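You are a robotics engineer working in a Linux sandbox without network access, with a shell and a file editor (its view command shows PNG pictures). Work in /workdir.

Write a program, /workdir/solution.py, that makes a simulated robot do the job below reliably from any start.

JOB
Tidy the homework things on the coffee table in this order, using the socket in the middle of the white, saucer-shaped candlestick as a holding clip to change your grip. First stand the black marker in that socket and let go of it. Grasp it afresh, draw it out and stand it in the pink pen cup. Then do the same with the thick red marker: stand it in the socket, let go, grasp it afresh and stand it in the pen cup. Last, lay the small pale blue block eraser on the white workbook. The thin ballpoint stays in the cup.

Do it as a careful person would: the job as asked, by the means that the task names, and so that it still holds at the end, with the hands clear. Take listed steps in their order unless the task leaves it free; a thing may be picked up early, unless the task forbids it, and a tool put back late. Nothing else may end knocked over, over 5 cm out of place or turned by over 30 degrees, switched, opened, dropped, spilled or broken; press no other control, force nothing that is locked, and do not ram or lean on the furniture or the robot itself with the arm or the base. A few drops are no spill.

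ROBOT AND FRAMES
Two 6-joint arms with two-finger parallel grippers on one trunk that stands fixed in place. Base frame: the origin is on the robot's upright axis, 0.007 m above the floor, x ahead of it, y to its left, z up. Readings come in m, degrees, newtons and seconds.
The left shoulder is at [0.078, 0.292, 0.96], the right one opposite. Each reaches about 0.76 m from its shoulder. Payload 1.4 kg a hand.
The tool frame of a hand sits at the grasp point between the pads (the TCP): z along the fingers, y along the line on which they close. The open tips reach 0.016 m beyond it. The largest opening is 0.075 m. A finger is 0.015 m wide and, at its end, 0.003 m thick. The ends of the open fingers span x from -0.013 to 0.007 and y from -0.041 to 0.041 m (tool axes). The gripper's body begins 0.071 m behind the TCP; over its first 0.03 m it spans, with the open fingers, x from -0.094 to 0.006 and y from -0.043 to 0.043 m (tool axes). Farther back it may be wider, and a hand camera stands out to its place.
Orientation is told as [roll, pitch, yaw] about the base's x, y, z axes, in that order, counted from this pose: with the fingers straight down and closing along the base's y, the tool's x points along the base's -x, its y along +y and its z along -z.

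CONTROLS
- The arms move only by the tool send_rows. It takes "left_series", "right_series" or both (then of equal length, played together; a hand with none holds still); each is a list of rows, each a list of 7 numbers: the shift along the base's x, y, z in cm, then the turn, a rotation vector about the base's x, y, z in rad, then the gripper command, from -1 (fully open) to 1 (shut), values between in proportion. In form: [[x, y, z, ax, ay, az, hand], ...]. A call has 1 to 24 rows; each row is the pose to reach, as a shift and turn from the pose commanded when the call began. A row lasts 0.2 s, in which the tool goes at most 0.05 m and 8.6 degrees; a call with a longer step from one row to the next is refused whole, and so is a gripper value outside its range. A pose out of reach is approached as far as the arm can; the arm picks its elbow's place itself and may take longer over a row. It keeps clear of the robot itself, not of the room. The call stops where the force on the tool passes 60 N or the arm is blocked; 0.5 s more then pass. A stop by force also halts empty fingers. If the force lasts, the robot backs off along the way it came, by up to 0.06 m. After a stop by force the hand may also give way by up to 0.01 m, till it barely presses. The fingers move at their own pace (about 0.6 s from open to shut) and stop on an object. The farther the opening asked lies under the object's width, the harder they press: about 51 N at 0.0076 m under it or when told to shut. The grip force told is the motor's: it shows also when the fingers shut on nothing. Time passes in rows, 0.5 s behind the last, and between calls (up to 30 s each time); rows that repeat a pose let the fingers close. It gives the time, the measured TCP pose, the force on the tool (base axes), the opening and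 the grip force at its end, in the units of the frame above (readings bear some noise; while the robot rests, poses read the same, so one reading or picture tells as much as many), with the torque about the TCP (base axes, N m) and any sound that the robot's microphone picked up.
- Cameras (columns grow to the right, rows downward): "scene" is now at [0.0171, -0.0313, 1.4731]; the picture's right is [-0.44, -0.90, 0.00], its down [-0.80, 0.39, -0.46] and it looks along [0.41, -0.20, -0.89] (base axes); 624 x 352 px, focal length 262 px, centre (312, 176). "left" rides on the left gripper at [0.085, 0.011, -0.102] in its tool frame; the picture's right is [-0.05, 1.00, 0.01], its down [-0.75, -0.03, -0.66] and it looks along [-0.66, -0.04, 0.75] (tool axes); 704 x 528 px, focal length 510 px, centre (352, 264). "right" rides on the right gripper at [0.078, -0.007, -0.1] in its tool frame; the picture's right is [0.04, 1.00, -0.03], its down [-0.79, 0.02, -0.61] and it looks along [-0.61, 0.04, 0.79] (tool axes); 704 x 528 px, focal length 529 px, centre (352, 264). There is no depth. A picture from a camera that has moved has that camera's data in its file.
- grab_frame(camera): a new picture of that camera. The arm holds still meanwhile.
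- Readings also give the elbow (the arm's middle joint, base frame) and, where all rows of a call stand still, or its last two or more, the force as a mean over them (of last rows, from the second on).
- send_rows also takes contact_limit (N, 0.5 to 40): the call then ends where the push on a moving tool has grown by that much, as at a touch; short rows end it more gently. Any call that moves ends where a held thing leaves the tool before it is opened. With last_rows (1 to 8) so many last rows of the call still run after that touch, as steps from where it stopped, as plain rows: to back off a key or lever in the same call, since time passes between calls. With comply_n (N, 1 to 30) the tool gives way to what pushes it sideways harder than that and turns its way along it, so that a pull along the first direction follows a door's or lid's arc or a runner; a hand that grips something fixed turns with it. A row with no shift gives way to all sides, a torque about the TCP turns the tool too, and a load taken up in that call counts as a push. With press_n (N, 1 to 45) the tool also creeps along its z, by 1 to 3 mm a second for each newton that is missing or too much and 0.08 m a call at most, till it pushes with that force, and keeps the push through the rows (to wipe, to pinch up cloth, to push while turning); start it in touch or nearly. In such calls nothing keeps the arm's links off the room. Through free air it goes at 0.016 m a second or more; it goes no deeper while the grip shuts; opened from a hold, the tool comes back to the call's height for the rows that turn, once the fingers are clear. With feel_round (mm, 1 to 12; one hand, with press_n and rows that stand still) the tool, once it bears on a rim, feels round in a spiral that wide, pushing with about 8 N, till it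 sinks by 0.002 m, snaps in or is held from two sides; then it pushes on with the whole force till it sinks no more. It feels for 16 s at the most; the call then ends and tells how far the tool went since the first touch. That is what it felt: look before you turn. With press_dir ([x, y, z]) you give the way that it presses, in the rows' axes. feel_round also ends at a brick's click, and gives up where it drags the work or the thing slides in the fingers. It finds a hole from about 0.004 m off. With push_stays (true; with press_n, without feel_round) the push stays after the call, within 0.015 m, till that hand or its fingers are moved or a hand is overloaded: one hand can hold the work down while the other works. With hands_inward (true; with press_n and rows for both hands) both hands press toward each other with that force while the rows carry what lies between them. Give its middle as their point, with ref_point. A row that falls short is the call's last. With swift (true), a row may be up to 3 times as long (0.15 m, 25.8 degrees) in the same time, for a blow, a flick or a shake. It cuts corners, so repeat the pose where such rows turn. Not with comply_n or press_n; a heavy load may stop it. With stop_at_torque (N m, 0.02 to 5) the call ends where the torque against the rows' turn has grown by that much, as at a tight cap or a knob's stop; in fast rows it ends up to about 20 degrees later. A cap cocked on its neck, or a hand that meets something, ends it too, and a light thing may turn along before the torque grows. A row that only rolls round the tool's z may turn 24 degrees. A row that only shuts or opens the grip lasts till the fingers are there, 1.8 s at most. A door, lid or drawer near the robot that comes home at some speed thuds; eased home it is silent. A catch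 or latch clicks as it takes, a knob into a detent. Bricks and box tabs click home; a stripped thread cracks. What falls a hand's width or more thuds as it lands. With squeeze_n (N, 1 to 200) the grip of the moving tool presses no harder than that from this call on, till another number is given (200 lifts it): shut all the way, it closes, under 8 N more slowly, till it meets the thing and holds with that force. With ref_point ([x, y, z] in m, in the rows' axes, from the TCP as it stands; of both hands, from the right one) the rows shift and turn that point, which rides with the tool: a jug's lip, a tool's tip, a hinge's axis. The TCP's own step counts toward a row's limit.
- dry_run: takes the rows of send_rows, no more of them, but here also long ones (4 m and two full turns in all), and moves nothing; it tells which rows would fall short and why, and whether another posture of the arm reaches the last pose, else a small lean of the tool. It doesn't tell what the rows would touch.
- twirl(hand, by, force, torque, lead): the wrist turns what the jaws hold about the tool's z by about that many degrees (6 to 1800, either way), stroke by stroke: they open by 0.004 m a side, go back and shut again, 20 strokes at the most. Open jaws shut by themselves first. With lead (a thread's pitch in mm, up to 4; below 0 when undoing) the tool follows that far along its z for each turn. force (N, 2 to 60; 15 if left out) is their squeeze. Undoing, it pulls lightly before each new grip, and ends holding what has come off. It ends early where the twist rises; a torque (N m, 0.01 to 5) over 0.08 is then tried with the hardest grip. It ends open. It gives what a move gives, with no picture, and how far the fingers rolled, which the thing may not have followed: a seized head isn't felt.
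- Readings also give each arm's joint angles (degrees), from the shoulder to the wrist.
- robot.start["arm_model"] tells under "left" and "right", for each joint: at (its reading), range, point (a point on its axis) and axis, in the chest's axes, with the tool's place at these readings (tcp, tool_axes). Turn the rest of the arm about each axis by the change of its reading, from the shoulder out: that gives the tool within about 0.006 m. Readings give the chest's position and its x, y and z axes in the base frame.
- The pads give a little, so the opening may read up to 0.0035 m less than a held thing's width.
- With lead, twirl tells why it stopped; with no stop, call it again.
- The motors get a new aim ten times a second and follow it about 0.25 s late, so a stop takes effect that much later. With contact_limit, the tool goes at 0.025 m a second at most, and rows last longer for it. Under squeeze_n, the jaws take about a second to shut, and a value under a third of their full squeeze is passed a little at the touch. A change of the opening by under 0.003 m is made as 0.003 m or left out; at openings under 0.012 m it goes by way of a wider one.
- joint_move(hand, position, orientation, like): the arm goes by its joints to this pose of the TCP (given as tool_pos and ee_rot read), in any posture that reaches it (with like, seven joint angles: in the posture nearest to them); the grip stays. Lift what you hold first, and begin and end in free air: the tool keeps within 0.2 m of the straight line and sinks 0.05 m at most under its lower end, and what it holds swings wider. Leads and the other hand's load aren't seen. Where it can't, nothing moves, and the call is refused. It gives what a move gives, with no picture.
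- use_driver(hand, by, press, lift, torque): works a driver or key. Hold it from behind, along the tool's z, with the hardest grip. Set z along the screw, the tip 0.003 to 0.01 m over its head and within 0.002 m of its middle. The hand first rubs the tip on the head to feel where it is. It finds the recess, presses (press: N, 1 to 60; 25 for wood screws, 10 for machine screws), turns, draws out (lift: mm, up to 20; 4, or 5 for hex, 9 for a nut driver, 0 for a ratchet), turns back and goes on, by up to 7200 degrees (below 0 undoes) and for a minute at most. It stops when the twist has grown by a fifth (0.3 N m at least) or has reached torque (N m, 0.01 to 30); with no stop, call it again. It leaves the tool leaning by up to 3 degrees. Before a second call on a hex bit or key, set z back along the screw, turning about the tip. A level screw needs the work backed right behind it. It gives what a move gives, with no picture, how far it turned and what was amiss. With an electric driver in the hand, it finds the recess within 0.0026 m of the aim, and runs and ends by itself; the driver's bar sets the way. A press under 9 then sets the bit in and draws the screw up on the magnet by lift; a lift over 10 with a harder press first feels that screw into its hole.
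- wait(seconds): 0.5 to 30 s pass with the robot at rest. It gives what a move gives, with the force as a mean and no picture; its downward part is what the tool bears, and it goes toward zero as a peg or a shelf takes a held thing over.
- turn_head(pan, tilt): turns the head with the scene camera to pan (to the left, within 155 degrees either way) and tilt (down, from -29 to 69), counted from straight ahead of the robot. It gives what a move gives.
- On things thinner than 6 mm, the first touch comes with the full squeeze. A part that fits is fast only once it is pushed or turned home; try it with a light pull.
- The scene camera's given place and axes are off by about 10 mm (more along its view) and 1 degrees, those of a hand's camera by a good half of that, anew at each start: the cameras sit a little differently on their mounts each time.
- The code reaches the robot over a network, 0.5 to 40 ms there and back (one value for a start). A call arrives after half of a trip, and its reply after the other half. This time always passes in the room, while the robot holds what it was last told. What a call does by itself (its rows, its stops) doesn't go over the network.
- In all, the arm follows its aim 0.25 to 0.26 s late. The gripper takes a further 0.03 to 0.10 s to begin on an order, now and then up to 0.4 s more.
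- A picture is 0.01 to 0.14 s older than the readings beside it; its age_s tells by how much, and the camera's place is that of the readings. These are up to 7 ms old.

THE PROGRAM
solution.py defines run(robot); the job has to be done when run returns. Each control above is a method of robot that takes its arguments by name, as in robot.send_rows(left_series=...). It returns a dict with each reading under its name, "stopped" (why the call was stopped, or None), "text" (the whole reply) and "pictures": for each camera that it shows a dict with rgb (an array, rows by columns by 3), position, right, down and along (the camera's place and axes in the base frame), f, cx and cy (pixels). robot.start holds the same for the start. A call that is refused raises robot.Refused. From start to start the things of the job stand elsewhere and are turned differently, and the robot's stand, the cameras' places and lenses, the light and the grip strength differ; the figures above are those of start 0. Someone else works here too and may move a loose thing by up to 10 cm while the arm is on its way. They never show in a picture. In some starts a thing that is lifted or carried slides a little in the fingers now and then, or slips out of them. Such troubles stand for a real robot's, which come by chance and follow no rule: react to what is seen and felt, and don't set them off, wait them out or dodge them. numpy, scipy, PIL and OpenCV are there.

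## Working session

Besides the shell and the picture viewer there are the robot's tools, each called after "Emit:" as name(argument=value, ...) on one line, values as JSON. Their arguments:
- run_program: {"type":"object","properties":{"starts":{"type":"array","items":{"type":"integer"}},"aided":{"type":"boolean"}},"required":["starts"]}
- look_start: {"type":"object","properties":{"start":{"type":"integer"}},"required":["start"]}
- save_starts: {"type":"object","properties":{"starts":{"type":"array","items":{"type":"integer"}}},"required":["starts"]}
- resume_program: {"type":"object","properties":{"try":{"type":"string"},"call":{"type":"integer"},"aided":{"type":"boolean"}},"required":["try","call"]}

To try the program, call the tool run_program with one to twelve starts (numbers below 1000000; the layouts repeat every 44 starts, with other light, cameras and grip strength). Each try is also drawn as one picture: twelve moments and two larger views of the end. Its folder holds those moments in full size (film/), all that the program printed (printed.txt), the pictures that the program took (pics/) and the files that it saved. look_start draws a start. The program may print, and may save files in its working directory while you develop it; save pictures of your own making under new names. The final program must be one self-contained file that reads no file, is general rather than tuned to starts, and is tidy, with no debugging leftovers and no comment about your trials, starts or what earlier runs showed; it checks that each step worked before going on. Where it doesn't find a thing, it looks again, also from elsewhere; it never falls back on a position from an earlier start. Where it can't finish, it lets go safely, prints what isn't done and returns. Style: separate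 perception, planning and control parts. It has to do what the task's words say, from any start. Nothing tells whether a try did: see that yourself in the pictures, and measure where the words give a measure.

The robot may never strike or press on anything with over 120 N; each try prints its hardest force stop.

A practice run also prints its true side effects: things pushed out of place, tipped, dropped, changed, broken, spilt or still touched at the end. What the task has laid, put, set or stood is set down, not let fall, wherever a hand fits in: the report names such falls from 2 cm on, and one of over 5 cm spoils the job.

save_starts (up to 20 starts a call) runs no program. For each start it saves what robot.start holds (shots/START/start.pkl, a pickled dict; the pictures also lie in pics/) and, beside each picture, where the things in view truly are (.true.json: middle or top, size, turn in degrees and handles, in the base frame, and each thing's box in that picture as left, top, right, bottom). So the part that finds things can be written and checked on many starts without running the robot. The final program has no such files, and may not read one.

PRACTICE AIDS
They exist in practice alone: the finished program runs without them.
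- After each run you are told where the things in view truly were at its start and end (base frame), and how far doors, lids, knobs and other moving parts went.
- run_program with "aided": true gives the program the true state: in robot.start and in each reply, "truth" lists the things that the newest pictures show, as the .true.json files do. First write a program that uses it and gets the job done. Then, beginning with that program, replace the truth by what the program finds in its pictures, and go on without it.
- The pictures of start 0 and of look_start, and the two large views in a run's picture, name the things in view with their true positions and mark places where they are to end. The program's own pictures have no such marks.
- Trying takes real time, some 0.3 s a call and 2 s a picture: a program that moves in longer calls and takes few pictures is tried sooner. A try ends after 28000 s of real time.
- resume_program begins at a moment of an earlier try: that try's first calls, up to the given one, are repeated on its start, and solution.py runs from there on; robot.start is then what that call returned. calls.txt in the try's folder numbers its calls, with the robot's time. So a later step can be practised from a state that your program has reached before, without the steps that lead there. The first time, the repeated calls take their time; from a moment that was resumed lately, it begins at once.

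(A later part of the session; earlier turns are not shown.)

```bash
cd /workdir/dev && sed -n 880,1330p ../solution.py
```

```text
# ======================================================================================
# Perception, 4: where the things are
# ======================================================================================

UNSURE_LIFTS = (-0.05, -0.025, 0.0, 0.025, 0.05)


def pen_ends(pose, pen):
    """The plain end and the cap end."""
    return place(pose, np.outer([-0.5, 0.5], pen.length * Z))


def run_together(a, b):
    """Whether two pens would take up the same room over a good part of their length."""
    spine = np.linspace(*pen_ends(a.pose(), a.kind), 20)
    return (segment_distance(spine, *pen_ends(b.pose(), b.kind)) < 0.012).mean() > 0.3


def footing(body):
    """The level frame under a resting thing."""
    pose = body.pose() @ inverse(body.kind.rest)
    return shift(origin(pose)) @ turn(np.arctan2(pose[1, 0], pose[0, 0]) * Z)


def ways_to_stand(pen, holder):
    """Places of the lower end, and directions, that a pen can take in a holder."""
    if holder is CANDLESTICK:
        slopes = disc(0.64, 0.011)
        return times(SOCKET_FLOOR + 0.006 * norm(slopes), Z) - 0.013 * slopes, unit(Z + slopes)
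    feet, tops = (disc(radius - pen.radius + 0.003, 0.003) for radius in (CUP_FLOOR_RADIUS, CUP_TOP_RADIUS))
    if pen is BALLPOINT:
        tops = (CUP_TOP_RADIUS - pen.radius) * heading(np.arange(0, 360, 3) * DEG)
    foot, top = grid(range(len(feet)), range(len(tops)))
    return feet[foot] + CUP_FLOOR * Z, unit(tops[top] - feet[foot] + (CUP_TOP - CUP_FLOOR) * Z)


class World:
    """The things' places and the cameras' errors, adjusted together over all sightings."""

    def __init__(self):
        self.table = Table()
        self.things = {}
        self.sightings = []
        self.supported, self.last_place = [], {}
        self.scene_mount = Unknown(0.01, 0.01, 0.015, *[1 * DEG] * 3)

    def on_workbook(self, points):
        if WORKBOOK not in self.things:
            return False
        offsets = place(inverse(footing(self.things[WORKBOOK])), np.atleast_2d(points))
        return bool(np.all(abs(offsets[:, :2]) < WORKBOOK.extent()[:2] / 2))

    def resting(self, kind, position, yaw, play, lift=0.0):
        """A thing that rests on the table or the workbook; play is how far its height may seem off."""
        on_paper = kind in (BLACK, RED, ERASER) and self.on_workbook(position)
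        lift = lift + on_paper * WORKBOOK.extent()[2]
        guess = shift(position * LEVEL + lift * Z) @ turn(yaw * Z) @ kind.rest
        if isinstance(kind, Pen):
            sigma = [play, 0.03, 0.03, 0.2, 0.7 * DEG, 0]
        else:
            sigma = [0.03, 0.03, play, 3 * play, 3 * play, 0.2 * (len(kind.yaws) > 1)]
        body = Body(kind, self.table, guess, sigma)
        if on_paper:
            body.cue = CUE_ON_PAPER[kind.cue]
        return body

    def detect(self, view, kind, centre, radius, lifts=(0.0,), least=0.45):
        """Search the table round a point for a resting thing, in one picture."""
        play = 0.02 if lifts is UNSURE_LIFTS else 0.005
        guesses = []
        for lift in lifts:
            guesses += sweep(view, lambda at, yaw: self.resting(kind, at, yaw, play, lift),
                             centre, radius, 5 if len(lifts) == 1 else 2)
        return best_fit(guesses, [view], least)

    def detect_pen(self, view, pen, centre, radius):
        """Search the table round a point for a lying marker, in one picture."""
        rival, rest = self.things.get(RED) if pen is BLACK else None, view.duplicate()
        if rival:
            rest.hide(Outline(rival, view).pixels, margin=4)
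        guesses = sweep(rest, lambda at, yaw: self.resting(pen, at, yaw, 0.003), centre, radius, 10)
        found = []
        for base in map(footing, guesses + [self.things[pen]] if pen in self.things else guesses):
            for flip in (0, np.pi):
                body = self.resting(pen, origin(base), turn_of(base)[2] + flip, 0.003)
                found.append(climb(body, [view], ACROSS_FINELY, LENGTHWISE, ACROSS, LENGTHWISE,
                                   ACROSS_FINELY, SHIFT_FINELY))
        found = [body for body in found if pen_colour(body, [view]) > 0.55]
        return most_alike([body for body in found if not (rival and run_together(body, rival))], 0.48)

    def track_pen(self, view, pen):
        """Refine a marker's place sideways from a picture of a part of it; tells whether it is there."""
        known = self.things[pen]
        lying = known.carrier is self.table
        body = Body(pen, known.carrier, known.local(), [0.002, 0.002, 0.003, DEG, DEG, 0])
        if not lying:
            x, y, _ = origin(inverse(body.pose()) @ view.camera())
            body.guess = body.guess @ turn(np.arctan2(y, x) * Z)
        climb(body, [view], ACROSS, {SLIDE: (0.012, 0.0006)}, ACROSS_FINELY)
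        flanks, marks = pen_edges(body, view)
        body.error.value[SLIDE] = 0
        there = np.nansum(flanks) > 0.45 * max(2, np.isfinite(flanks).sum()) and not np.all(marks < 0.25)
        if there and lying:
            farther = Body(pen, self.table, body.local(), np.ones(6))
            there = climb(farther, [view], {SLIDE: (0.11, 0.0008)}).score < body.score + 0.04
        if there and pen_colour(body, [view]) >= 0.5:
            self.things[pen] = body
        return self.things[pen] is body

    def detect_socket(self, view, known, radius):
        """Find the candlestick near a known place by its hole, where little else of it shows."""
        x, y, _ = origin(view.camera()) - known.position()
        facing = shift(origin(known.local())) @ turn(np.arctan2(y, x) * Z)
        found = Body(CANDLESTICK, self.table, facing, [radius / 2, radius / 2, 0, 0, 0, 0])
        parts = [found, Body(SOCKET, found, np.eye(4), np.zeros(6))]
        outlines = [Outline(part, view) for part in parts]
        offsets = np.linspace(-radius, radius, 41)
        found.error.value = np.stack(grid(offsets, offsets, 0, 0, 0, 0), -1)
        support = sum(outline.support(3).mean(-1) for outline in outlines)
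        found.error.value = found.error.value[(support - 4 * norm(found.error.value)).argmax()]
        fit(parts, [view], [found.error], reaches=(3, 2, 2))
        rim, hole = (Outline(part, view) for part in parts)
        view.known_edges.append(hole.pixels)
        return found if max(rim.score(), hole.score()) > 0.5 else None

    def put(self, kind, base):
        """Believe from now on that a thing rests at this footing, whatever was sighted before."""
        self.things[kind] = self.resting(kind, origin(base), turn_of(base)[2], 0.001)
        for pen in self.pens_in(kind):
            pen.carrier = self.things[kind]

    def sighted(self, found, view, same_within):
        """Take in a detection; gives how far the thing is from where it was believed to be."""
        kind, known = found.kind, self.things.get(found.kind)
        gap = ground_gap(found, known) if known else np.inf
        self.last_place[kind] = found.position()
        if isinstance(kind, Pen):
            self.things[kind] = found
            return gap
        if gap > same_within:
            self.put(kind, footing(found))
        elif len(kind.yaws) > 1 and dot(axis(footing(found), 0), axis(footing(known), 0)) < 0:
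            found = reverse(found)
        outline, = fit([found], [view], [found.error], reaches=(2.5, 2))
        outline.body = self.things[kind]
        outline.weights *= 1.0 if kind is CANDLESTICK else 0.4
        self.sightings.append(outline)
        return gap

    def refine(self):
        """Adjust everything to all sightings, and drop those that don't agree with the rest."""
        while self.sightings:
            unknowns = list(dict.fromkeys(u for s in self.sightings for u in s.unknowns()))
            adjust(self.sightings, unknowns, tolerance=1000, rounds=3)
            errors = [np.average(s.misfit() ** 2, weights=s.weights + 1e-9) for s in self.sightings]
            if max(errors) < 2.5 ** 2:
                return
            del self.sightings[np.argmax(errors)]

    def shift_pens(self, offset):
        """Lying pens have no part in the adjustment; this lets them follow what it has shifted."""
        for kind, body in self.things.items():
            if isinstance(kind, Pen) and body.carrier is self.table:
                body.guess = shift(offset * LEVEL) @ body.guess

    def standing(self, pen, holder, foot, lean):
        """A pen that stands in a holder, with its lower end at foot (holder's axes)."""
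        guess = shift(foot + lean * pen.length / 2) @ swing(Z, lean)
        sigma = [0.004, 0.004, 0.0015, 2.5 * DEG, 2.5 * DEG, 0]
        return Body(pen, self.things[holder], guess, sigma)

    def detect_standing(self, views, pen, holder):
        """Find how a pen stands in the socket or in the cup."""
        def rough_promise(feet, leans):
            trials = self.standing(pen, holder, feet, leans)
            return pen_contrast(trials, views) * (pen_colour(trials, views, 0.15) > 0.4)

        feet, leans = ways_to_stand(pen, holder)
        promise = in_batches(rough_promise, feet, leans)
        short_list = np.argsort(-promise)[:1000]
        feet, leans = feet[short_list], leans[short_list]
        promise = promise[short_list] * pen_likeness(self.standing(pen, holder, feet, leans), views)
        found = []
        for _ in range(6):
            best = promise.argmax()
            found.append(climb(self.standing(pen, holder, feet[best], leans[best]), views,
                               *[PITCH_FINELY, ACROSS_FINELY, SHIFT_FINELY] * 2))
            promise[norm(leans - leans[best]) < 0.04] = 0
        found = [body for body in found if pen_colour(body, views, 0.15) > 0.4]
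        return most_alike(found, 0.33 + 0.4 / len(views))

    def sight_standing(self, views, pen, holder):
        """Update the pens believed to be in a holder, and this one; gives those that are seen."""
        seen = []
        for kind in (BLACK, RED, BALLPOINT):
            if kind is BALLPOINT:
                views = [view.duplicate() for view in views]
                for view, marker in itertools.product(views, seen):
                    view.hide(Outline(self.things[marker], view).pixels, margin=2)
            found = (kind is pen or self.holder_of(kind) is holder) and self.detect_standing(views, kind, holder)
            if found:
                self.things[kind] = found
                seen.append(kind)
        return seen

    def shows_on_paper(self, view):
        """Whether blue shows where the eraser is believed to be; its sunlit sides look like paper."""
        rim = Outline(self.things[ERASER], view).pixels
        inside, around = (rim.mean(0) + np.multiply.outer(scales, rim - rim.mean(0))
                          for scales in (np.linspace(0.3, 1.1, 9), [1.6, 2]))
        blueness = view.cue('blue on white')[0]
        paper = np.quantile(sample(blueness, around), 0.8)
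        return ((sample(blueness, inside) > paper + 3) & view.shows(inside)).mean() > 0.06

    def holder_of(self, kind):
        return getattr(getattr(self.things.get(kind), 'carrier', None), 'kind', None)

    def pens_in(self, holder):
        return [body for kind, body in self.things.items() if self.holder_of(kind) is holder]

    def capsules(self, without=()):
        """The things as obstacles: (one end, other end, radius)."""
        found = []
        for kind, body in self.things.items():
            pose = body.pose()
            if kind in without:
                continue
            if self.holder_of(kind) is CANDLESTICK and not body.score:  # not yet seen, it may lean any way
                found.append((*[origin(pose) + 0.01 * Z] * 2, 0.53 * kind.length))
            elif isinstance(kind, Pen):
                found.append((*pen_ends(pose, kind), kind.radius))
            elif kind is CUP:
                found.append((*place(pose, np.outer([0.03, 0.1], Z)), 0.046))
                if BALLPOINT not in self.things:
                    found.append((*place(pose, np.outer([0.13, 0.13], Z)), 0.068))
            elif kind is CANDLESTICK:
                found.append((*place(pose, np.outer([-0.05, -0.05], Z)), 0.09))
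            elif kind is ERASER:
                found.append((*place(pose, np.outer([-0.022, 0.022], X) + 0.013 * Z), 0.018))
            else:
                for y in np.linspace(-0.093, 0.093, 7):
                    found.append((*place(pose, np.outer([-0.138, 0.138], X) + y * Y), 0.017))
        return found


def reverse(body):
    """The same resting thing, turned end for end."""
    rest = body.kind.rest
    guess = body.local() @ inverse(rest) @ turn(np.pi * Z) @ rest
    return Body(body.kind, body.carrier, guess, body.error.sigma)


def ground_gap(a, b):
    """How far apart two estimates of a resting thing are; along a pen it counts less."""
    change = inverse(footing(b)) @ footing(a)
    weights = [0.4, 1, 0] if isinstance(a.kind, Pen) else LEVEL
    return norm(origin(change) * weights) + 0.3 * a.kind.extent().max() * abs(change[1, 0])


# ======================================================================================
# Planning, 1: free space, routes and viewpoints
# ======================================================================================

RANDOM = np.random.default_rng(0)
FINGERS_DOWN = turn(np.pi * Y)
FINGERTIP = np.array([0.005, 0.0, 0.0155])
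ENOUGH = 0.012  # clearance or reach margin beyond which a plan gets no better
EXPLORED_RADIUS, CLUTTER_HEIGHT = 0.25, 0.15  # farther from the known things, others may stand

# The hand as balls (x, y, z, radius) in mm; a finger's y counts from its pad. Fingertips and
# loads are meant to touch things, so their balls are smaller by ENOUGH.
FINGER_BALLS = np.array([(2, 1.5, 13, -10), (0, 3, -2, -8), (-16, 3, -2, -8), (0, 6, -22, 4),
                         (-34, 5, -24, 5), (-2, 11, -48, 13), (-32, 9, -50, 13), (-60, 6, -48, 12),
                         (-85, 6, -60, 13), (-4, 13, -72, 14), (-45, 10, -72, 14)]) / 1000
BODY_BALLS = np.array([(x, y, -88, 24) for x in (-76, -44, -12) for y in (-25, 25)]
                      + [(-44, 0, z, 43) for z in (-115, -155, -190)] + [(40, 0, -115, 18)]) / 1000
WRIST_MOTOR = np.array([(-45, 0, 0), (-72, 0, 0), (-50, 0, -40)]) / 1000  # in the flange's axes
LINK_RADIUS = 0.04


class Space:
    """The room that one arm has, with its present load and a given opening."""

    def __init__(self, arm, world, opening=None, without=(), loaded=True, other_stays=False):
        self.linkage, self.floor = arm.linkage(), world.table.height()
        self.explored = KDTree(np.reshape(world.supported + list(world.last_place.values()), (-1, 3))[:, :2])
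        self.capsules = world.capsules(without) + [(0 * Z, 0.85 * Z, 0.09)]
        self.capsules.append((*(np.outer([-0.4, 0.4], Y) + [STAND_EDGE_X - 0.03, 0, STAND_Z - 0.06]), 0.045))
        joints = arm.other.joints() if other_stays else parked(arm.other.side)
        other = [origin(f) for f in arm.other.linkage().frames(joints)[1:]]
        self.capsules += [(a, b, 0.065) for a, b in zip(other, other[1:])]
        finger = FINGER_BALLS + [0, (arm.opening if opening is None else opening) / 2, 0, 0]
        balls = [finger, finger * [1, -1, 1, 1], BODY_BALLS, np.r_[origin(arm.mount()), 0.022]]
        load = arm.load
        self.leeway = 0.07 if load else 0.4
        if load and loaded:
            extent = load.kind.extent()
            spine = np.outer(np.linspace(-0.5, 0.5, 15), np.eye(3)[extent.argmax()] * np.ptp(extent))
            middle = (load.kind.corners.min(0) + load.kind.corners.max(0)) / 2
            balls.append(np.c_[place(load.local(), spine + middle), np.full(15, extent.min() / 2 - ENOUGH)])
        self.balls = np.vstack(balls)

    def clearance(self, q):
        _, elbow, wrist, flange, tool = self.linkage.frames(q)
        forearm = np.linspace(origin(elbow), origin(wrist), 5, axis=-2)
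        centres = np.concatenate([place(tool, self.balls[:, :3]), place(flange, WRIST_MOTOR), forearm], -2)
        height = centres[..., 2] - self.floor
        explored = EXPLORED_RADIUS - self.explored.query(centres[..., :2])[0]
        distance = np.clip(explored, height - CLUTTER_HEIGHT, height)
        for a, b, radius in self.capsules:
            distance = np.minimum(distance, segment_distance(centres, a, b) - radius)
        return (distance - np.r_[self.balls[:, 3], [LINK_RADIUS] * 8]).min(-1)

    def ease(self, *stages, enough=ENOUGH):
        """For stacks of tool poses: the least of reach margin and clearance over the stages."""
        def least(*stages):
            joints = [self.linkage.joints(poses) for poses in stages]
            ease = np.min([np.minimum(self.linkage.margin(q) * 2, enough) for q in joints], 0)
            for q in joints:
                hopeful = ease > -0.001
                if hopeful.any():
                    ease[hopeful] = np.minimum(ease[hopeful], self.clearance(q[hopeful]))
            return ease

        return in_batches(least, *(poses.reshape(-1, 4, 4) for poses in stages)).reshape(stages[0].shape[:-2])

    def route(self, start, goal):
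        """Joint waypoints of a short way that keeps well clear, and its least clearance."""
        best = np.linspace(start, goal, 4)
        for count, spread in ((1, 0), (120, 1.0), (60, 0.4), (60, 0.2)):
            paths = np.repeat(best[None], count, 0)
            if spread == 1.0:
                paths[1:, 1:3] = start + times(RANDOM.uniform([0, 0.6], [0.4, 1], (count - 1, 2)), goal - start)
                paths[1:, 1:3] += times(RANDOM.uniform(0, 1, (count - 1, 2)), np.array([0, -35, 25, 10, 0, 0]) * DEG)
            noise = RANDOM.normal(0, np.array([5, 7, 9, 9, 6, 6]) * DEG, (count - 1, 2, 6))
            paths[1:, 1:3] += spread * noise * RANDOM.uniform(0.1, 1, (count - 1, 1, 1))
            q = np.linspace(paths[:, :-1], paths[:, 1:], 10, axis=2).reshape(count, -1, 6)
            steps = norm(np.gradient(q, axis=1) * [0.5, 0.5, 0.4, 0.25, 0.2, 0.12])
            clearance = self.clearance(q)
            tight = np.maximum(0.055 - clearance, 0) / 0.02
            strained = np.maximum(0.004 - self.linkage.margin(q), 0) / 0.002
            hand = origin(self.linkage.tool(q))
            astray = np.maximum(segment_distance(hand, hand[0, 0], hand[0, -1]) - self.leeway, 0) / 0.03
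            cost = (steps * (1 + tight ** 4 + strained ** 2 + astray ** 2)).sum(1)
            best, least = paths[cost.argmin()], clearance[cost.argmin()].min()
            if count == 1 and cost[0] < 1.1 * steps.sum():
                break
        return best[1:], least


def viewpoints(arm, world, points, distances, tilts, count=5000):
    """Reachable joint poses whose picture would show the points.

    Gives the joints, the camera poses and the share of the points in plain view.
    """
    view = arm.blank_view()
    roomy = cv2.erode(view.free, np.ones((25, 25)), borderValue=0)
    middle = (points.min(0) + points.max(0)) / 2
    lean = times(np.tan(RANDOM.uniform(*tilts, count) * DEG), heading(RANDOM.uniform(0, 7, count)))
    ray = unit(lean - Z)
    aim = view.rays(view.centre + RANDOM.uniform([-110, -190], [110, 10], (count, 2)))
    cameras = (shift(middle - times(RANDOM.uniform(*distances, count), ray)) @ swing(-Z, ray) @ FINGERS_DOWN
               @ turn(times(RANDOM.uniform(-np.pi, np.pi, count), Z)) @ swing(aim, Z))
    tools = cameras @ inverse(arm.mount())
    usable = Space(arm, world).ease(tools, enough=0.05) > 0.03
    cameras, tools = cameras[usable], tools[usable]
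    if not len(tools):
        raise OutOfSight('no viewpoint is in reach')
    shown = sample(roomy, view.pixels(place(inverse(cameras), points)), cv2.INTER_NEAREST) > 0
    if CUP in world.things:
        cup = world.things[CUP].position()
        sight = np.linspace(points[None], origin(cameras)[:, None], 12)
        behind = (segment_distance(sight, cup + 0.03 * Z, cup + 0.1 * Z) < 0.05).any(0)
        shown &= ~behind | (norm((points - cup) * LEVEL) < 0.07) & (points[:, 2] > cup[2] + 0.04)
    return arm.joints_for(tools), cameras, shown.mean(-1)


def outskirts(body):
    """Points on and just round a resting thing: what a good picture of it shows."""
    base = footing(body)
    corners = place(inverse(base), body.corners())
    low, high = corners.min(0) - 0.015 * LEVEL, corners.max(0) + 0.015 * LEVEL
    return place(base, np.stack(grid(*[np.linspace(*ends) for ends in zip(low, high, (4, 3, 2))]), -1))


def plan_view(arm, world, points, distances=(0.22, 0.42), tilts=(0, 35), unlike=()):
    """Joints for a near, steep view of the points, from another side than the views `unlike`."""
    q, cameras, shown = viewpoints(arm, world, points, distances, tilts)
    offset = origin(cameras) - points.mean(0)
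    merit = 6 * shown - 3 * norm(offset) + 3 * unit(offset)[:, 2] - 0.12 * norm(q - arm.joints())
    novelty = 0.35
    for view in unlike:
        novelty = np.minimum(novelty, norm(unit(offset) - unit(origin(view.camera()) - points.mean(0))))
    return q[(merit + 4 * novelty).argmax()]


def plan_calibration(arm, world, count):
    """Views of the candlestick and the cup from postures that differ as much as possible."""
    points = np.vstack([world.things[CANDLESTICK].corners()[::2], world.things[CUP].corners()[::8]])
    q, _, shown = viewpoints(arm, world, points, (0.25, 0.48), (0, 42), count=12000)
    q = q[shown >= min(0.9, np.quantile(shown, 0.7))]
    chosen = [q[norm(q - arm.joints()).argmin()]]
    while len(chosen) < count:
        gaps = norm((q[:, None] - chosen) * [1.5, 1.5, 1.2, 1, 1, 0.45]).min(1)
        chosen.append(q[gaps.argmax()])
    tours = np.array([[chosen[0], *rest] for rest in itertools.permutations(chosen[1:])])
    return tours[abs(np.diff(tours, axis=1)).max(-1).sum(1).argmin()]


def parked(side):
    return np.array([SIDES[side] * 48, 22, 108, 38, 0, 0]) * DEG


# ======================================================================================
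# Planning, 2: grips and places
# ======================================================================================

class Grips:
    """Tool poses in a thing's frame, how much each is disliked, and each one's ease later on."""

    def __init__(self, poses, dislike):
        self.poses, self.dislike = poses, dislike
        self.later = {side: np.full(len(poses), ENOUGH) for side in SIDES}


def pen_grip(height, slant, pad):
    """The tool's pose on a pen that rises along z from the origin; slant 0 is from above."""
    return shift(times(height, Z)) @ turn(times(np.pi - slant, Y)) @ turn(np.pi * Z) @ shift(-pad)


def lying_grips(pen, end, height, slant, bank):
    """Grips on a lying pen, in its footing; height counts from the plain (1) or cap end (-1)."""
    pad = FINGERTIP - pen.radius * (times(np.cos(slant), X) + times(np.sin(slant), Z))
    upright = pen_grip(height, slant, pad)
    lying = turn(times((1 - end) * np.pi / 2, Z)) @ pen.rest @ shift(-pen.length / 2 * Z)
    return lying @ turn(times(bank, Z)) @ upright, upright


def socket_stances(world):
    """Poses for the lower end of a pen in the socket, and how much each is disliked."""
    leans = np.vstack([0 * X] + [tilt * DEG * heading(np.arange(6) * 60 * DEG) for tilt in (3, 6)])
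    lean, spin = grid(np.arange(len(leans)), np.arange(0, 360, 6) * DEG)
    floor = world.things[CANDLESTICK].position() + SOCKET_FLOOR * Z
    return shift(floor) @ turn(leans[lean]) @ turn(times(spin, Z)), 0.05 * norm(leans[lean])


def socket_ease(space, tools):
    return space.ease(tools, shift(0.1 * Z) @ tools, shift(0.025 * Z) @ tools @ shift(-0.05 * Z))


def plan_socket_stance(arm, world):
```

```bash
cd /workdir/dev && sed -n 1331,1725p ../solution.py
```

```text
    """How to stand the held marker in the socket, counted from the candlestick's middle."""
    stances, dislike = socket_stances(world)
    tools = stances @ arm.load.grip()
    ease = socket_ease(Space(arm, world, 0.06, loaded=False), tools)
    merit = ease - dislike - 0.0005 * abs(arm.joints_for(tools)[:, 5])
    return shift(-world.things[CANDLESTICK].position()) @ stances[merit.argmax()]


def grips_for_socket(arms, world, pen):
    """Grips on a lying marker from which the hand can turn it upright and see its lower end."""
    heights = np.arange(pen.length - 0.095, pen.length - 0.044, 0.01)
    slants = np.arange(50, 81, 6) * DEG
    bank, height, slant = grid(np.array([-9, 0, 9]) * DEG, heights, slants)
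    poses, upright = lying_grips(pen, 1, height, slant, bank)
    grips = Grips(poses, 0.012 * abs(bank) + 0.03 * (slant - 63 * DEG) ** 2
                  + 0.04 * abs(height - heights[1]))
    stances, dislike = socket_stances(world)
    for side, arm in arms.items():
        space = Space(arm, world, 0.06, without=[pen])
        tools = stances @ upright[:len(heights) * len(slants), None]
        grips.later[side] = np.tile((socket_ease(space, tools) - dislike).max(1), 3)
    return grips


def grips_for_carrying(kind):
    """Grips from above on a lying marker, or on the eraser by its sides or by its ends."""
    if kind is ERASER:
        way, slant, bank = grid(np.arange(8), np.arange(-48, 49, 12) * DEG, np.arange(-18, 19, 9) * DEG)
        yaw, off = np.c_[grid([0, np.pi], [-0.014, 0, 0.014]), grid([-np.pi / 2, np.pi / 2], 0)][:, way]
        by_ends = way >= 6
        bank = np.where(by_ends, 0.4 * bank, bank)
        poses = (shift(0.007 * Z + times(off, X)) @ turn(times(yaw, Z)) @ turn(times(bank, X))
                 @ turn(times(slant, Y)) @ FINGERS_DOWN @ shift([0.002, 0, -0.015]))
        return Grips(poses, 0.15 * abs(off) + 0.004 * abs(slant) + 0.016 * abs(bank) + 0.003 * by_ends)
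    end, off, slant = grid([1, -1], np.arange(-0.045, 0.061, 0.015), np.arange(39, 100, 5) * DEG)
    return Grips(lying_grips(kind, end, kind.length / 2 + off, slant, 0)[0],
                 0.04 * abs(off) + 0.008 * (slant - 75 * DEG) ** 2)


def lowering_ease(space, tools):
    return space.ease(tools, shift(0.05 * Z) @ tools)


def workbook_spots(world):
    """Footings for the eraser well inside the workbook, and how much each is disliked."""
    x, y, yaw = grid(np.linspace(-0.09, 0.09, 7), np.linspace(-0.05, 0.05, 5), np.arange(0, 360, 20) * DEG)
    spots = shift(np.c_[x, y, 0 * x + WORKBOOK.extent()[2]]) @ turn(times(yaw, Z))
    return footing(world.things[WORKBOOK]) @ spots, 0.06 * np.hypot(x, 1.5 * y)


def grips_for_workbook(arms, world):
    grips = grips_for_carrying(ERASER)
    spots, dislike = workbook_spots(world)
    for side, arm in arms.items():
        space = Space(arm, world, 0.045, without=[ERASER, WORKBOOK])
        grips.later[side] = (lowering_ease(space, spots[::5] @ grips.poses[:, None]) - dislike[::5]).max(1)
    return grips


def plan_laying(arm, world, spots, dislike, without=()):
    """The best (merit, footing, grip) to lay the load down at one of these footings."""
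    grips = [arm.load.kind.rest @ turn(roll * Z) @ inverse(arm.load.local()) for roll in (0, np.pi)]
    grip = min(grips, key=lambda grip: grip[2, 2])
    ease = lowering_ease(Space(arm, world, arm.opening + 0.02, without, loaded=False), spots @ grip)
    merit = ease - dislike - 0.0005 * norm(arm.joints_for(spots @ grip) - arm.joints())
    return merit.max(), spots[merit.argmax()], grip


def pick_opening(world, kind, grip):
    """Wide for tolerance, but narrow where the fingers lean sideways or pass close to a neighbour."""
    if kind is ERASER:
        return np.where(abs(grip[..., 0, 1]) > 0.5, FULLY_OPEN, 0.045)
    middle = world.things[kind].position()
    gap = min(segment_distance(middle, a, b) - radius for a, b, radius in world.capsules([kind]))
    wide = np.minimum(2 * gap - 0.014, 0.036 - 0.05 * abs(grip[..., 2, 1]))
    return (np.maximum(wide, 0.023) + 0.025 * abs(grip[..., 0, 1])).round(3)


def pick_merits(arm, world, kind, footings, grips):
    """For each footing and grip, how good it is to pick the thing up so; less so where the like has failed."""
    later, openings = grips.later[arm.side], pick_opening(world, kind, grips.poses)
    merits = np.full((len(footings), len(later)), -1.0)
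    for opening in np.unique(openings[later > 0]):
        these = (later > 0) & (openings == opening)
        tools = footings[:, None] @ grips.poses[these]
        ease = lowering_ease(Space(arm, world, opening, without=[kind]), tools)
        failed = sum(np.exp(-(((tools - miss) * [1, 1, 1, 30]) ** 2).sum((-1, -2))) for miss in arm.misses)
        merits[:, these] = np.minimum(ease, later[these]) + 0.2 * (ease + later[these] - 2 * ENOUGH) - 0.003 * failed
    return merits - grips.dislike - 0.001 * (not arm.calibration.done)


def plan_pick(arms, world, kind, grips):
    """The best (merit, arm, grip) for a thing as it lies."""
    here = footing(world.things[kind])[None]
    options = [(pick_merits(arm, world, kind, here, grips)[0], arm) for arm in arms.values()]
    merits, arm = max(options, key=lambda option: option[0].max())
    return merits.max(), arm, grips.poses[merits.argmax()]


def room_at(world, kind, footings):
    """How far the other things are from the middle line of one that lies at these footings."""
    spine = place(footings, np.outer(np.linspace(-0.5, 0.5, 11), kind.extent().max() * X) + 0.008 * Z)
    return np.min([segment_distance(spine, a, b) - r for a, b, r in world.capsules([kind])], (0, 2))


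def askew(world, kind, grips, skew, bank):
    """These grips with the hand rolled round the pen, and turned so that the shutting fingers turn the pen."""
    pivots = shift(origin(grips.poses) * X + origin(kind.rest))
    turns = pivots @ turn(skew * Z) @ turn(bank * X) @ inverse(pivots)
    cramped = np.maximum(0.025 - room_at(world, kind, footing(world.things[kind]) @ turns), 0)
    return Grips(turns @ grips.poses, grips.dislike + 0.008 * abs(skew) + 0.1 * bank ** 2 + cramped * bool(skew))


def free_spots(world, kind, count):
    """Footings clear of the other things, between places where the table is known to bear."""
    borne = np.vstack([world.supported, world.things[CANDLESTICK].corners()])
    hull = cv2.convexHull(borne[:, :2].astype(np.float32))
    tries = RANDOM.uniform(hull.min((0, 1)), hull.max((0, 1)), (30 * count, 2))
    inside = np.array([cv2.pointPolygonTest(hull, tuple(p), True) for p in tries]) > 0.005
    centres = np.c_[tries[inside], np.full(inside.sum(), world.table.height())]
    spots = shift(centres) @ turn(times(RANDOM.uniform(-np.pi, np.pi, len(centres)), Z))
    room = room_at(world, kind, spots)
    roomy = np.argsort(-np.minimum(room, 0.025), kind='stable')[:count]
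    return spots[roomy], room[roomy]


def plan_relay(arms, world, kind, grips):
    """How to lay a thing on its way to where one of the wanted grips is in reach.

    Gives the merit, the arm, the grip to pick with, and the footing and grip to lay with.
    """
    spots, room = free_spots(world, kind, 250 if kind is ERASER else 700)
    carrying = grips_for_carrying(kind)
    turns = zip(*grid(np.arange(-40, 41, 8) * DEG, np.arange(-14, 15, 7) * DEG))
    picking = [carrying] if kind is ERASER else [askew(world, kind, carrying, *angles) for angles in turns]
    here = np.array([[pick_merits(arm, world, kind, footing(world.things[kind])[None], way)[0] for way in picking]
                     for arm in arms.values()])
    there = np.array([pick_merits(arm, world, kind, spots, carrying) for arm in arms.values()])
    there = np.minimum(there, room[:, None] - 0.012)
    onward = np.max([pick_merits(arm, world, kind, spots, grips) for arm in arms.values()], (0, 2))[:, None]
    second_leg = np.minimum(there, np.minimum(there, onward).max(1, keepdims=True)).max((0, 2))[:, None]
    onward = np.maximum(onward, second_leg - 0.005) + 0.03 * np.minimum(room[:, None] - 0.05, 0)
    stages = np.broadcast_arrays(here.max(1, keepdims=True), there, onward)
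    merits = 0.8 * np.min(stages, 0) + 0.2 * np.mean(stages, 0)
    side, spot, grip = np.unravel_index(merits.argmax(), merits.shape)
    way = picking[here[side, :, grip].argmax()]
    return merits.max(), list(arms.values())[side], way.poses[grip], spots[spot], carrying.poses[grip]


def cup_stances(world, pen, count=6):
    """Poses for a pen's lower end in the cup, clear of wall and other pens, and their dislike."""
    foot_way, foot_out, top_way, top_out = grid(np.arange(12) * 30 * DEG, [0.003, 0.007, 0.0105],
                                                np.arange(18) * 20 * DEG, [0.005, 0.011, 0.017])
    foot = times(foot_out, heading(foot_way)) + CUP_FLOOR * Z
    lean = unit(times(top_out, heading(top_way)) + CUP_TOP * Z - foot)
    stances = shift(world.things[CUP].position() + foot) @ swing(Z, lean)
    spine = place(stances, np.outer(np.linspace(0.006, 0.23, 30), Z))
    room = np.minimum(CUP_FLOOR_RADIUS + 0.002 - foot_out, CUP_TOP_RADIUS - 0.01 - top_out) - pen.radius
    for other in world.pens_in(CUP):
        distance = segment_distance(spine, *pen_ends(other.pose(), other.kind)).min(1)
        room = np.minimum(room, distance - pen.radius - other.kind.radius)
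    dislike = 0.01 * np.arccos(lean[:, 2]) - room
    best = [np.where(top_way == way, dislike, 1).argmin() for way in np.unique(top_way)]
    best = sorted(best, key=lambda i: dislike[i])[:count]
    stance, spin = grid(best, np.arange(0, 360, 12) * DEG)
    return stances[stance] @ turn(times(spin, Z)), 1.5 * (dislike[stance] - dislike.min())


CUP_HOVER = CUP_TOP + 0.025


def cup_ease(arm, world, pen, stances, grip):
    space = Space(arm, world, 0.035, without=[pen, CUP], loaded=False)
    return space.ease(stances @ shift(CUP_HOVER * Z) @ grip, stances @ grip)


def plan_cup_stance(arm, world):
    """How to stand the held marker in the cup, counted from the cup's middle."""
    stances, dislike = cup_stances(world, arm.load.kind)
    ease = cup_ease(arm, world, arm.load.kind, stances, arm.load.grip())
    merit = ease - dislike - 0.0005 * norm(arm.joints_for(stances @ arm.load.grip()) - arm.joints())
    return shift(-world.things[CUP].position()) @ stances[merit.argmax()]


def lower_end(body):
    """The frame at a standing pen's lower end, with z up along the pen."""
    low, high = pen_ends(body.pose(), body.kind)
    return shift(low) @ swing(Z, unit(high - low))


def plan_regrasp(arms, world, pen):
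    """The best (merit, arm, grip) near the top of the pen in the socket, with the cup in mind."""
    slants = np.array([-55, -40, -25, -12, 0, 10, 20, 32, 44, 56, 66]) * DEG
    hides_end = np.exp(-((slants - 38 * DEG) / (14 * DEG)) ** 2) + 1.2 * (slants < 0)
    upright = pen_grip(pen.length - 0.026 + 0 * slants, slants, np.array([-0.004, 0, 0.004]))
    grips = turn(times(np.arange(0, 360, 10) * DEG, Z)) @ upright[:, None]
    foot = lower_end(world.things[pen])
    stances, dislike = cup_stances(world, pen)
    options = []
    for arm in arms.values():
        later = (cup_ease(arm, world, pen, stances, upright[:, None]) - dislike).max(1)[:, None]
        space = Space(arm, world, 0.045, without=[pen])
        now = space.ease(foot @ grips, foot @ grips @ shift(-0.06 * Z), shift(origin(foot) + 0.06 * Z) @ grips)
        twist = norm(arm.joints_for(foot @ grips)[..., 4:])
        merits = (0.8 * np.minimum(now, later) + 0.1 * (now + later) - 0.0005 * twist
                  - (0.005 * hides_end + 0.001 * abs(slants - 10 * DEG))[:, None]
                  - 0.002 * (not arm.calibration.done))
        options.append((merits.max(), arm, grips.reshape(-1, 4, 4)[merits.argmax()]))
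    return max(options, key=lambda option: option[0])


# ======================================================================================
# Control
# ======================================================================================

class Setback(Exception):
    """A step did not go as planned; the job looks again and decides what to do."""


class OutOfSight(Setback):
    """A place cannot be looked at."""


class Arm:
    """Moves one arm in true coordinates, allowing for its calibration and its joints' friction."""

    FRICTION_LAG = np.array([0.19, 0.72, 0.22, 0.25, 0.36, 0.26]) * DEG + BACKLASH

    def __init__(self, robot, side):
        self.robot, self.side, self.calibration = robot, side, Calibration(side)
        self.other = self.load = self.lost = None
        self.grip, self.misses = -1.0, []
        self.told_joints, self.backlash, self.lag = np.zeros((3, 6))
        self.note(robot.start)
        self.look(robot.start['pictures'].get(side))

    def note(self, reply):
        rotation = Rotation.from_euler('xyz', reply[self.side + '_ee_rot'], degrees=True)
        told = frame(rotation.as_matrix(), reply[self.side + '_tool_pos']) @ FINGERS_DOWN
        before, self.told_joints = self.told_joints, self.calibration.nominal.joints(told)
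        self.backlash = np.clip(self.backlash + before - self.told_joints, -BACKLASH, BACKLASH)
        self.opening = reply[self.side + '_gripper_width']

    def linkage(self):
        return self.calibration.linkage()

    def offset(self, told):
        """How far the joints truly are from these readings, apart from their backlash."""
        calibration = self.calibration
        return calibration.joint_error.value + self.view.slack.value + calibration.nominal.droop(told)

    def readings_for(self, joints):
        return joints - self.offset(joints - self.offset(joints))

    def joints(self):
        return self.told_joints + self.offset(self.told_joints) + self.backlash

    def joints_for(self, poses):
        return self.linkage().joints(poses)

    def pose(self):
        return self.linkage().tool(self.joints())

    def mount(self):
        return self.view.mount()

    def look(self, picture=None):
        picture = picture or self.robot.grab_frame(camera=self.side)['pictures'][self.side]
        self.view = HandView(picture, self.calibration, self.told_joints, self.backlash, self.opening)
        return self.masked(self.view) if self.calibration.done else self.view

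    def masked(self, view):
        view.hide_hand()
        if self.load:
            view.hide(Outline(self.load, view).pixels, margin=3)
        return view

    def blank_view(self):
        """The latest view with only the hand, as it is now, masked: for planning the next."""
        view = copy.copy(self.view)
        view.opening = self.opening
        return self.masked(view)

    def send(self, changes):
        """Play rows, each given as a shift and a rotation vector from where the call begins."""
        rows = [[*map(float, np.r_[100 * moved, turned]), self.grip] for moved, turned in changes]
        try:
            reply = self.robot.send_rows(**{self.side + '_series': rows})
        except self.robot.Refused as refusal:
            raise Setback(f'a move was refused: {refusal}') from refusal
        self.note(reply)
        if self.load and self.opening < 0.006:
            self.lost, self.load = (self.load.kind, origin(self.pose() @ self.load.local())), None
            raise Setback(f'the {self.lost[0].name} slipped out of the fingers')
        if reply['stopped']:
            raise Setback(f"the {self.side} arm stopped: {reply['stopped']}")

    def follow(self, waypoints, pace=1.0):
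        """Go through joint waypoints; the command leads each joint by its friction lag."""
        corners = self.readings_for(np.vstack([self.joints(), waypoints]))
        fine = np.linspace(corners[:-1], corners[1:], 40, axis=1).reshape(-1, 6)
        poses = self.calibration.nominal.tool(fine)
        steps = inverse(poses[:-1]) @ poses[1:]
        rows = np.r_[0, np.cumsum(np.maximum(norm(origin(steps)) / 0.025, norm(turn_of(steps)) / (5 * DEG)))]
        eased = np.interp(np.linspace(0, 1, int(rows[-1] / pace) + 3), [0, 0.2, 0.8, 1], [0, 0.13, 0.87, 1])
        path = np.transpose([np.interp(eased * rows[-1], rows, column) for column in fine.T])
        commands = [path[0] + self.lag]
        for before, q in zip(path, path[1:]):
            self.lag = np.clip(self.lag + 12 * (q - before), -self.FRICTION_LAG, self.FRICTION_LAG)
            commands.append(q + self.lag)
        commands.append(commands[-1])
        for first in range(0, len(commands) - 1, 24):
            part = self.calibration.nominal.tool(commands[first:first + 25])
            self.play(part)
            if norm(origin(part[-1] - self.calibration.nominal.tool(self.told_joints))) > 0.035:
                self.play(part[::-1])
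                raise Setback(f'the {self.side} arm was held up on its way')

    def play(self, poses):
        """Command these poses in turn; the first stands for the present command."""
        self.send(zip(origin(poses[1:] - poses[0]), turn_of(poses[1:] @ inverse(poses[0]))))

    def glide(self, goal, pace=0.5):
        """Go in a straight line."""
        start = self.pose()
        part = np.linspace(0, 1, 7)[1:]
        poses = turn(times(part, turn_of(goal @ inverse(start)))) @ start
        poses[:, :3, 3] = origin(start) + times(part, origin(goal) - origin(start))
        self.follow(self.joints_for(poses), pace)

    def approach(self, goal, way, gaps):
        """Go to a pose by stops at these distances before it; no joint that bears weight reverses."""
        for gap in gaps:
            if dot(origin(goal) - origin(self.pose()), way) > gap + 0.001:
                self.glide(shift(-gap * way) @ goal)

    def descend_to(self, goal):
        """Come to a pose from above, as the arm does most exactly."""
        if self.joints_for(goal)[1] < self.joints()[1] + 0.7 * DEG:
            self.glide(shift(0.03 * Z) @ goal)
        self.approach(goal, -Z, [0.006])
        if self.pose()[2, 3] > goal[2, 3] + 0.024:
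            raise Setback(f'the {self.side} hand met something on its way down')
        self.glide(goal)

    def inch(self, offset):
        """A short step that the joints' friction has already been taken up for."""
        joints = np.linspace(self.joints(), self.joints_for(shift(offset) @ self.pose()), 3)
        self.play(self.calibration.nominal.tool(self.readings_for(joints)))

    def touch_down(self, goal, beyond, way=-Z):
        """Go on till the tool or its load is borne; gives how far beyond the goal that was."""
        def depth():
            return dot(origin(self.pose()) - origin(goal), way)

        self.glide(shift(0.002 * way) @ self.pose())
        pressed = 0.0
        while depth() < beyond:
            before = depth()
            step = 0.003 if pressed > 0.002 else np.clip(0.3 * abs(before), 0.003, 0.009)
            astray = origin(self.pose()) - origin(goal) - before * way
            self.inch(step * way - np.clip(0.4 * astray, -0.001, 0.001))
            pressed = max(0.0, min(pressed, 0.0022) + step - (depth() - before) - 0.0003)
            if pressed > 0.003 and step < 0.004:
                reached = depth()
                if not self.load:
                    self.inch(-pressed * way)
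                return min(reached, beyond)
        return np.inf

    def open(self, opening=FULLY_OPEN):
        self.load = None
        if abs(opening - self.opening) > 0.002 or self.grip == 1:
            self.grip = float(max(-1, 1 - 2 * opening / FULLY_OPEN))
            self.send([(0 * Z, 0 * Z)] * 3)

    def grasp(self, kind, pose):
        """Shut the fingers on a thing at this pose and note how it sits between them."""
        before, self.grip = self.opening, 1.0
        self.send([(0 * Z, 0 * Z)] * 4)
        held = inverse(self.pose()) @ pose
        width = kind.extent()[abs(held[1, :3]).argmax()]
        if not width - 0.007 < self.opening < width + 0.006:
            self.open(before)
            raise Setback(f'the fingers did not shut on the {kind.name}')
        if isinstance(kind, Pen):
            along = unit(axis(held, 2) * [1, 0, 1])
            middle = origin(swing(axis(held, 2), along) @ held) * [1, 0, 1]
            held = frame(np.transpose([np.cross(Y, along), Y, along]), middle)
        self.load = Held(kind, held)


# ======================================================================================
# The job
# ======================================================================================
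```

```bash
cd /workdir/dev && sed -n 1722,2010p ../solution.py
```

```text
# ======================================================================================
# The job
# ======================================================================================

GOOD_PLAN = 0.004
# Where to feel for the socket: (distance, degrees from the way that the fingers point).
FEELING_ROUND = [(0, 0), (0, 0), (0.006, 180), (0.006, 0), (0.012, 180), (0.006, 120), (0.006, -120),
                 (0.006, 60), (0.006, -60), (0.012, 0)]


class Scout:
    """Looks about with the head and the hands, and keeps the world up to date."""

    def __init__(self, robot, arms, world):
        self.robot, self.arms, self.world = robot, arms, world

    def travel(self, arm, joints):
        """Take an arm to these joints by a clear way, with the other arm parked."""
        if norm(arm.other.joints() - parked(arm.other.side)) > 0.3 and norm(joints - parked(arm.side)) > 0.3:
            self.travel(arm.other, parked(arm.other.side))
        space = Space(arm, self.world, other_stays=True)
        for _ in range(4):
            waypoints, clearance = space.route(arm.joints(), joints)
            if clearance > min(0, space.clearance(arm.joints())) - 0.003:
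                return arm.follow(waypoints)
        raise Setback(f'the {arm.side} arm has no clear way')

    def go(self, arm, pose):
        self.travel(arm, arm.joints_for(pose))

    def rise(self, arm):
        """Lift a hand straight out from among the things."""
        lifts = np.arange(0, 0.19, 0.02)
        poses = shift(times(lifts, Z)) @ arm.pose()
        joints = arm.joints_for(poses)
        merit = np.minimum(Space(arm, self.world).clearance(joints), 0.035)
        if arm.load:
            merit += 0.01 * np.minimum(lifts, 0.06)
        best = np.where(arm.linkage().margin(joints) > -0.002, merit, -1).argmax()
        if best:
            arm.glide(poses[best])

    def park(self):
        for arm in sorted(self.arms.values(), key=lambda arm: -arm.pose()[2, 3]):
            if norm(arm.joints() - parked(arm.side)) > 0.3:
                self.travel(arm, parked(arm.side))

    def scene_view(self, toward=None):
        if toward is not None:
            self.robot.turn_head(pan=float(np.arctan2(toward[1], toward[0]) / DEG), tilt=66)
        view = SceneView(self.robot.grab_frame(camera='scene')['pictures']['scene'], self.world.scene_mount)
        stand = [(STAND_EDGE_X, -0.4), (STAND_EDGE_X, 0.4), (-0.1, 0.4), (-0.1, -0.4)]
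        view.hide(view.project(np.c_[stand, [STAND_Z] * 4]), margin=1)
        for arm in self.arms.values():
            links = [origin(f) for f in arm.linkage().frames(arm.joints())]
            for link, radius in zip(zip(links, links[1:]), (0.04, 0.04, 0.04, 0.035)):
                distance = norm(np.mean(link, 0) - origin(view.camera()))
                view.hide(view.project(np.array(link)), margin=int(radius / distance * view.focal))
        return view

    def survey(self):
        """Find the things roughly with the head camera, beginning with the cup."""
        world = self.world
        self.park()
        for pan in (0, -40, 40, -80, 80):
            view = self.scene_view(heading(pan * DEG))
            cup = world.detect(view, CUP, 0.5 * heading(pan * DEG), 0.45)
            candlestick = cup and world.detect(view, CANDLESTICK, cup.position(), 0.3, least=0.4)
            if candlestick:
                break
        else:
            raise Setback('the pen cup and the candlestick are not in sight')
        others = [world.detect(view, kind, cup.position(), radius, least=0.55)
                  for kind, radius in ((WORKBOOK, 0.48), (ERASER, 0.33), (RED, 0.3))]
        for found in filter(None, [cup, candlestick, *others]):
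            world.sighted(found, view, same_within=0)
        world.refine()
        self.calibrate(self.nearest_arm(world.things[CANDLESTICK].position()))
        world.supported += [world.things[kind].position() for kind in (CUP, CANDLESTICK)]
        return True

    def glance(self, kind):
        """Where the head camera sees a thing, if it does."""
        world = self.world
        if kind is BLACK:
            return None
        if not any(arm.load for arm in self.arms.values()):
            self.park()
        view = self.scene_view(world.last_place[CUP])
        found = world.detect(view, kind, world.last_place[CUP], 0.5, least=0.45)
        return found and found.position()

    def nearest_arm(self, point):
        """The arm to look at a point with: one that is at work anyway, unless it is much farther."""
        def effort(arm):
            busy = norm(arm.joints() - parked(arm.side)) > 0.3
            return (norm((point - origin(arm.linkage().root)) * LEVEL)
                    - 0.1 * arm.calibration.done - 0.08 * busy - bool(arm.load))

        return min(self.arms.values(), key=effort)

    def calibrate(self, arm):
        """Learn an arm's errors from views of its fingers, the candlestick and the cup."""
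        if arm.calibration.done:
            return
        world, views = self.world, []
        before = world.things[CANDLESTICK].position()
        arm.open()
        for joints in plan_calibration(arm, world, 6):
            self.travel(arm, joints)
            views.append(arm.look())
        world.sightings += fit_fingers(views)
        seen = 0
        for view in views:
            view.hide_hand()
            for kind in (CANDLESTICK, CUP):
                found = world.detect(view, kind, world.things[kind].position(), 0.09, UNSURE_LIFTS)
                seen += bool(found) and world.sighted(found, view, same_within=np.inf) < 0.15
        world.refine()
        world.shift_pens(world.things[CANDLESTICK].position() - before)
        if seen < 6:
            raise Setback(f'the {arm.side} camera did not see the candlestick and the cup')
        arm.calibration.done = True

    def look_at(self, points, **wishes):
        arm = self.nearest_arm(points.mean(0))
        self.calibrate(arm)
        self.travel(arm, plan_view(arm, self.world, points, **wishes))
        return arm.look()

    def check(self, view, kind, centre=None, radius=0.12, same_within=0.01):
        """Look for a resting thing in a picture; gives how far it is from its believed place."""
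        world = self.world
        detect = world.detect_pen if isinstance(kind, Pen) else world.detect
        found = detect(view, kind, world.things[kind].position() if centre is None else centre, radius)
        if not found:
            return np.nan
        gap = world.sighted(found, view, same_within)
        world.refine()
        return gap

    def areas(self, kind):
        """Where to search for a thing, the likeliest place first."""
        places = self.world.last_place
        yield places.get(kind, places.get(RED if kind is BLACK else None))
        yield self.glance(kind)
        back = np.arctan2(-places[CUP][1], -places[CUP][0])
        for angle in (25, -25, 80, -80, 150, -150):
            yield places[CUP] + 0.21 * heading(back + angle * DEG)

    def search(self, kind, area):
        """Look over a part of the table for a resting thing; gives the view."""
        area = np.r_[area[:2], self.world.table.height()]
        view = self.look_at(area + disc(0.15, 0.045), distances=(0.35, 0.52))
        self.check(view, kind, area, 0.2)
        return view

    def confirm(self, kind, views):
        """Look at a thing where it is believed to be, till pictures from two sides agree on its place."""
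        gap = np.inf
        while gap >= 0.012 and len(views) < 4:
            views.append(self.look_at(outskirts(self.world.things[kind]), unlike=views[-1:],
                                      distances=(0.22, 0.42 + 0.12 * (kind is WORKBOOK))))
            gap = self.check(views[-1], kind)
        neighbour = kind is BLACK and self.world.things.get(RED)
        if neighbour and Outline(neighbour, views[-1]).visible.mean() > 0.6:
            self.check(views[-1], RED)
        return gap < 0.012

    def see_on_paper(self):
        """Look from several sides whether the eraser lies where it was laid."""
        views = []
        for _ in range(3):
            views.append(self.look_at(outskirts(self.world.things[ERASER]), tilts=(18, 40), unlike=views))
            if self.world.shows_on_paper(views[-1]):
                return True
        return False

    def find(self, kind):
        """Look for a resting thing where it is believed to be, then elsewhere."""
        world = self.world
        areas, area = (area for area in self.areas(kind) if area is not None), None
        while True:
            with contextlib.suppress(OutOfSight):
                views = [] if area is None else [self.search(kind, area)]
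                if kind in world.things and self.confirm(kind, views):
                    world.supported.append(world.things[kind].position())
                    return True
            if kind not in (CUP, CANDLESTICK):
                world.things.pop(kind, None)
            area = next(areas, None)
            if area is None:
                return False

    def require(self, kind):
        """Find a thing anew; of the cup, also how the pens lean in it."""
        if not self.find(kind):
            raise Setback(f'the {kind.name} is not to be found')
        if kind is CUP:
            self.find_standing(BALLPOINT, CUP)

    def find_standing(self, pen, holder):
        """Look from several sides at how the pens lean in a holder; tells whether this one is there."""
        world = self.world
        points = lathe((0.05, 0.01), (0.04, 0.12), (0.05, 0.2))[::3]
        tilts = (6, 26) if holder is CUP else (24, 45)
        views = []
        for _ in range(4):
            views.append(self.look_at(world.things[holder].position() + points, distances=(0.27, 0.4),
                                      tilts=tilts, unlike=views))
            if self.check(views[-1], holder) > 0.01:
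                del views[:-1]
            if len(views) > 1 and pen in world.sight_standing(views, pen, holder):
                return True
        return False

    def locate(self, pen, holders):
        """In which of these holders a marker stands (None: it lies on the table)."""
        world = self.world
        believed, known = world.holder_of(pen), world.things.get(pen)
        for holder in sorted(holders, key=lambda holder: holder is not believed):
            if self.find_standing(pen, holder) if holder else self.find(pen):
                return holder
            world.things.pop(pen, None)
        if believed is not CUP:
            raise Setback(f'the {pen.name} is not to be found')
        print(f'The {pen.name} was let go in the cup and is nowhere else, but is not plainly seen there.')
        known.carrier, world.things[pen] = world.things[CUP], known
        return CUP


class Insertion:
    """Brings the lower end of a held marker into the socket, by sight and then by touch."""

    def __init__(self, arm, world):
        self.arm, self.world = arm, world
        self.stance = plan_socket_stance(arm, world)
        self.socket, self.grasped = world.things[CANDLESTICK], arm.load
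        self.socket_seen, self.views, self.depths = False, [], []

    def above(self, height, offset=0.0):
        """The tool's pose with the marker's end this high over the socket's floor."""
        return shift(self.socket.position() + offset) @ self.stance @ shift(height * Z) @ self.arm.load.grip()

    def outward(self, degrees):
        """A level direction, counted from the way that the fingers point."""
        return heading(degrees * DEG + np.arctan2(*axis(self.above(0), 2)[1::-1]))

    def look(self, radius):
        """Measure socket and marker anew; once seen, the socket is looked for within this radius."""
        view = self.arm.look()
        found = self.world.detect_socket(view, self.socket, radius if self.socket_seen else 0.016)
        if found:
            self.socket, self.socket_seen = found, True
        if not self.depths:
            self.views.append(view)
            self.arm.load = measure_held(self.grasped, self.views)

    def sinks_at(self, offset):
        """Lower the marker this far from where the socket is seen; tells whether it gets past the rim."""
        arm, depths = self.arm, self.depths
        way, mouth = -axis(self.stance, 2), SOCKET_TOP - SOCKET_FLOOR
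        rim = -min([-mouth, *depths])
        if depths:
            arm.glide(shift(-(depths[-1] + rim + 0.025) * way) @ arm.pose())
        arm.descend_to(self.above(rim + 0.015, offset))
        self.look(0.008 if depths else 0.003)
        arm.descend_to(self.above(rim + 0.008, offset))
        depth = arm.touch_down(self.above(mouth, offset), 0.012, way) - mouth
        depths.append(depth if depth < np.inf else arm.touch_down(self.above(0, offset), 0.022, way))
        if depths[-1] == np.inf:
            raise Setback(f'the {arm.load.kind.name} did not meet the candlestick')
        return depths[-1] > np.clip(min(depths) + 0.018, -0.018, -0.009)

    def hole_at(self, distance, degrees):
        """An end that isn't seen may also sink beside the socket; only the hole has a rim beyond it."""
        here, beyond = times([distance, distance + 0.013], self.outward(degrees))
        if not distance or self.arm.load.end_clearness > 0.5:
            return self.sinks_at(here)
        return self.sinks_at(here) and not self.sinks_at(beyond) and self.sinks_at(here)

    def find_hole(self):
        return any(itertools.starmap(self.hole_at, FEELING_ROUND))


class Hands:
    """Takes things up and puts them down."""
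```

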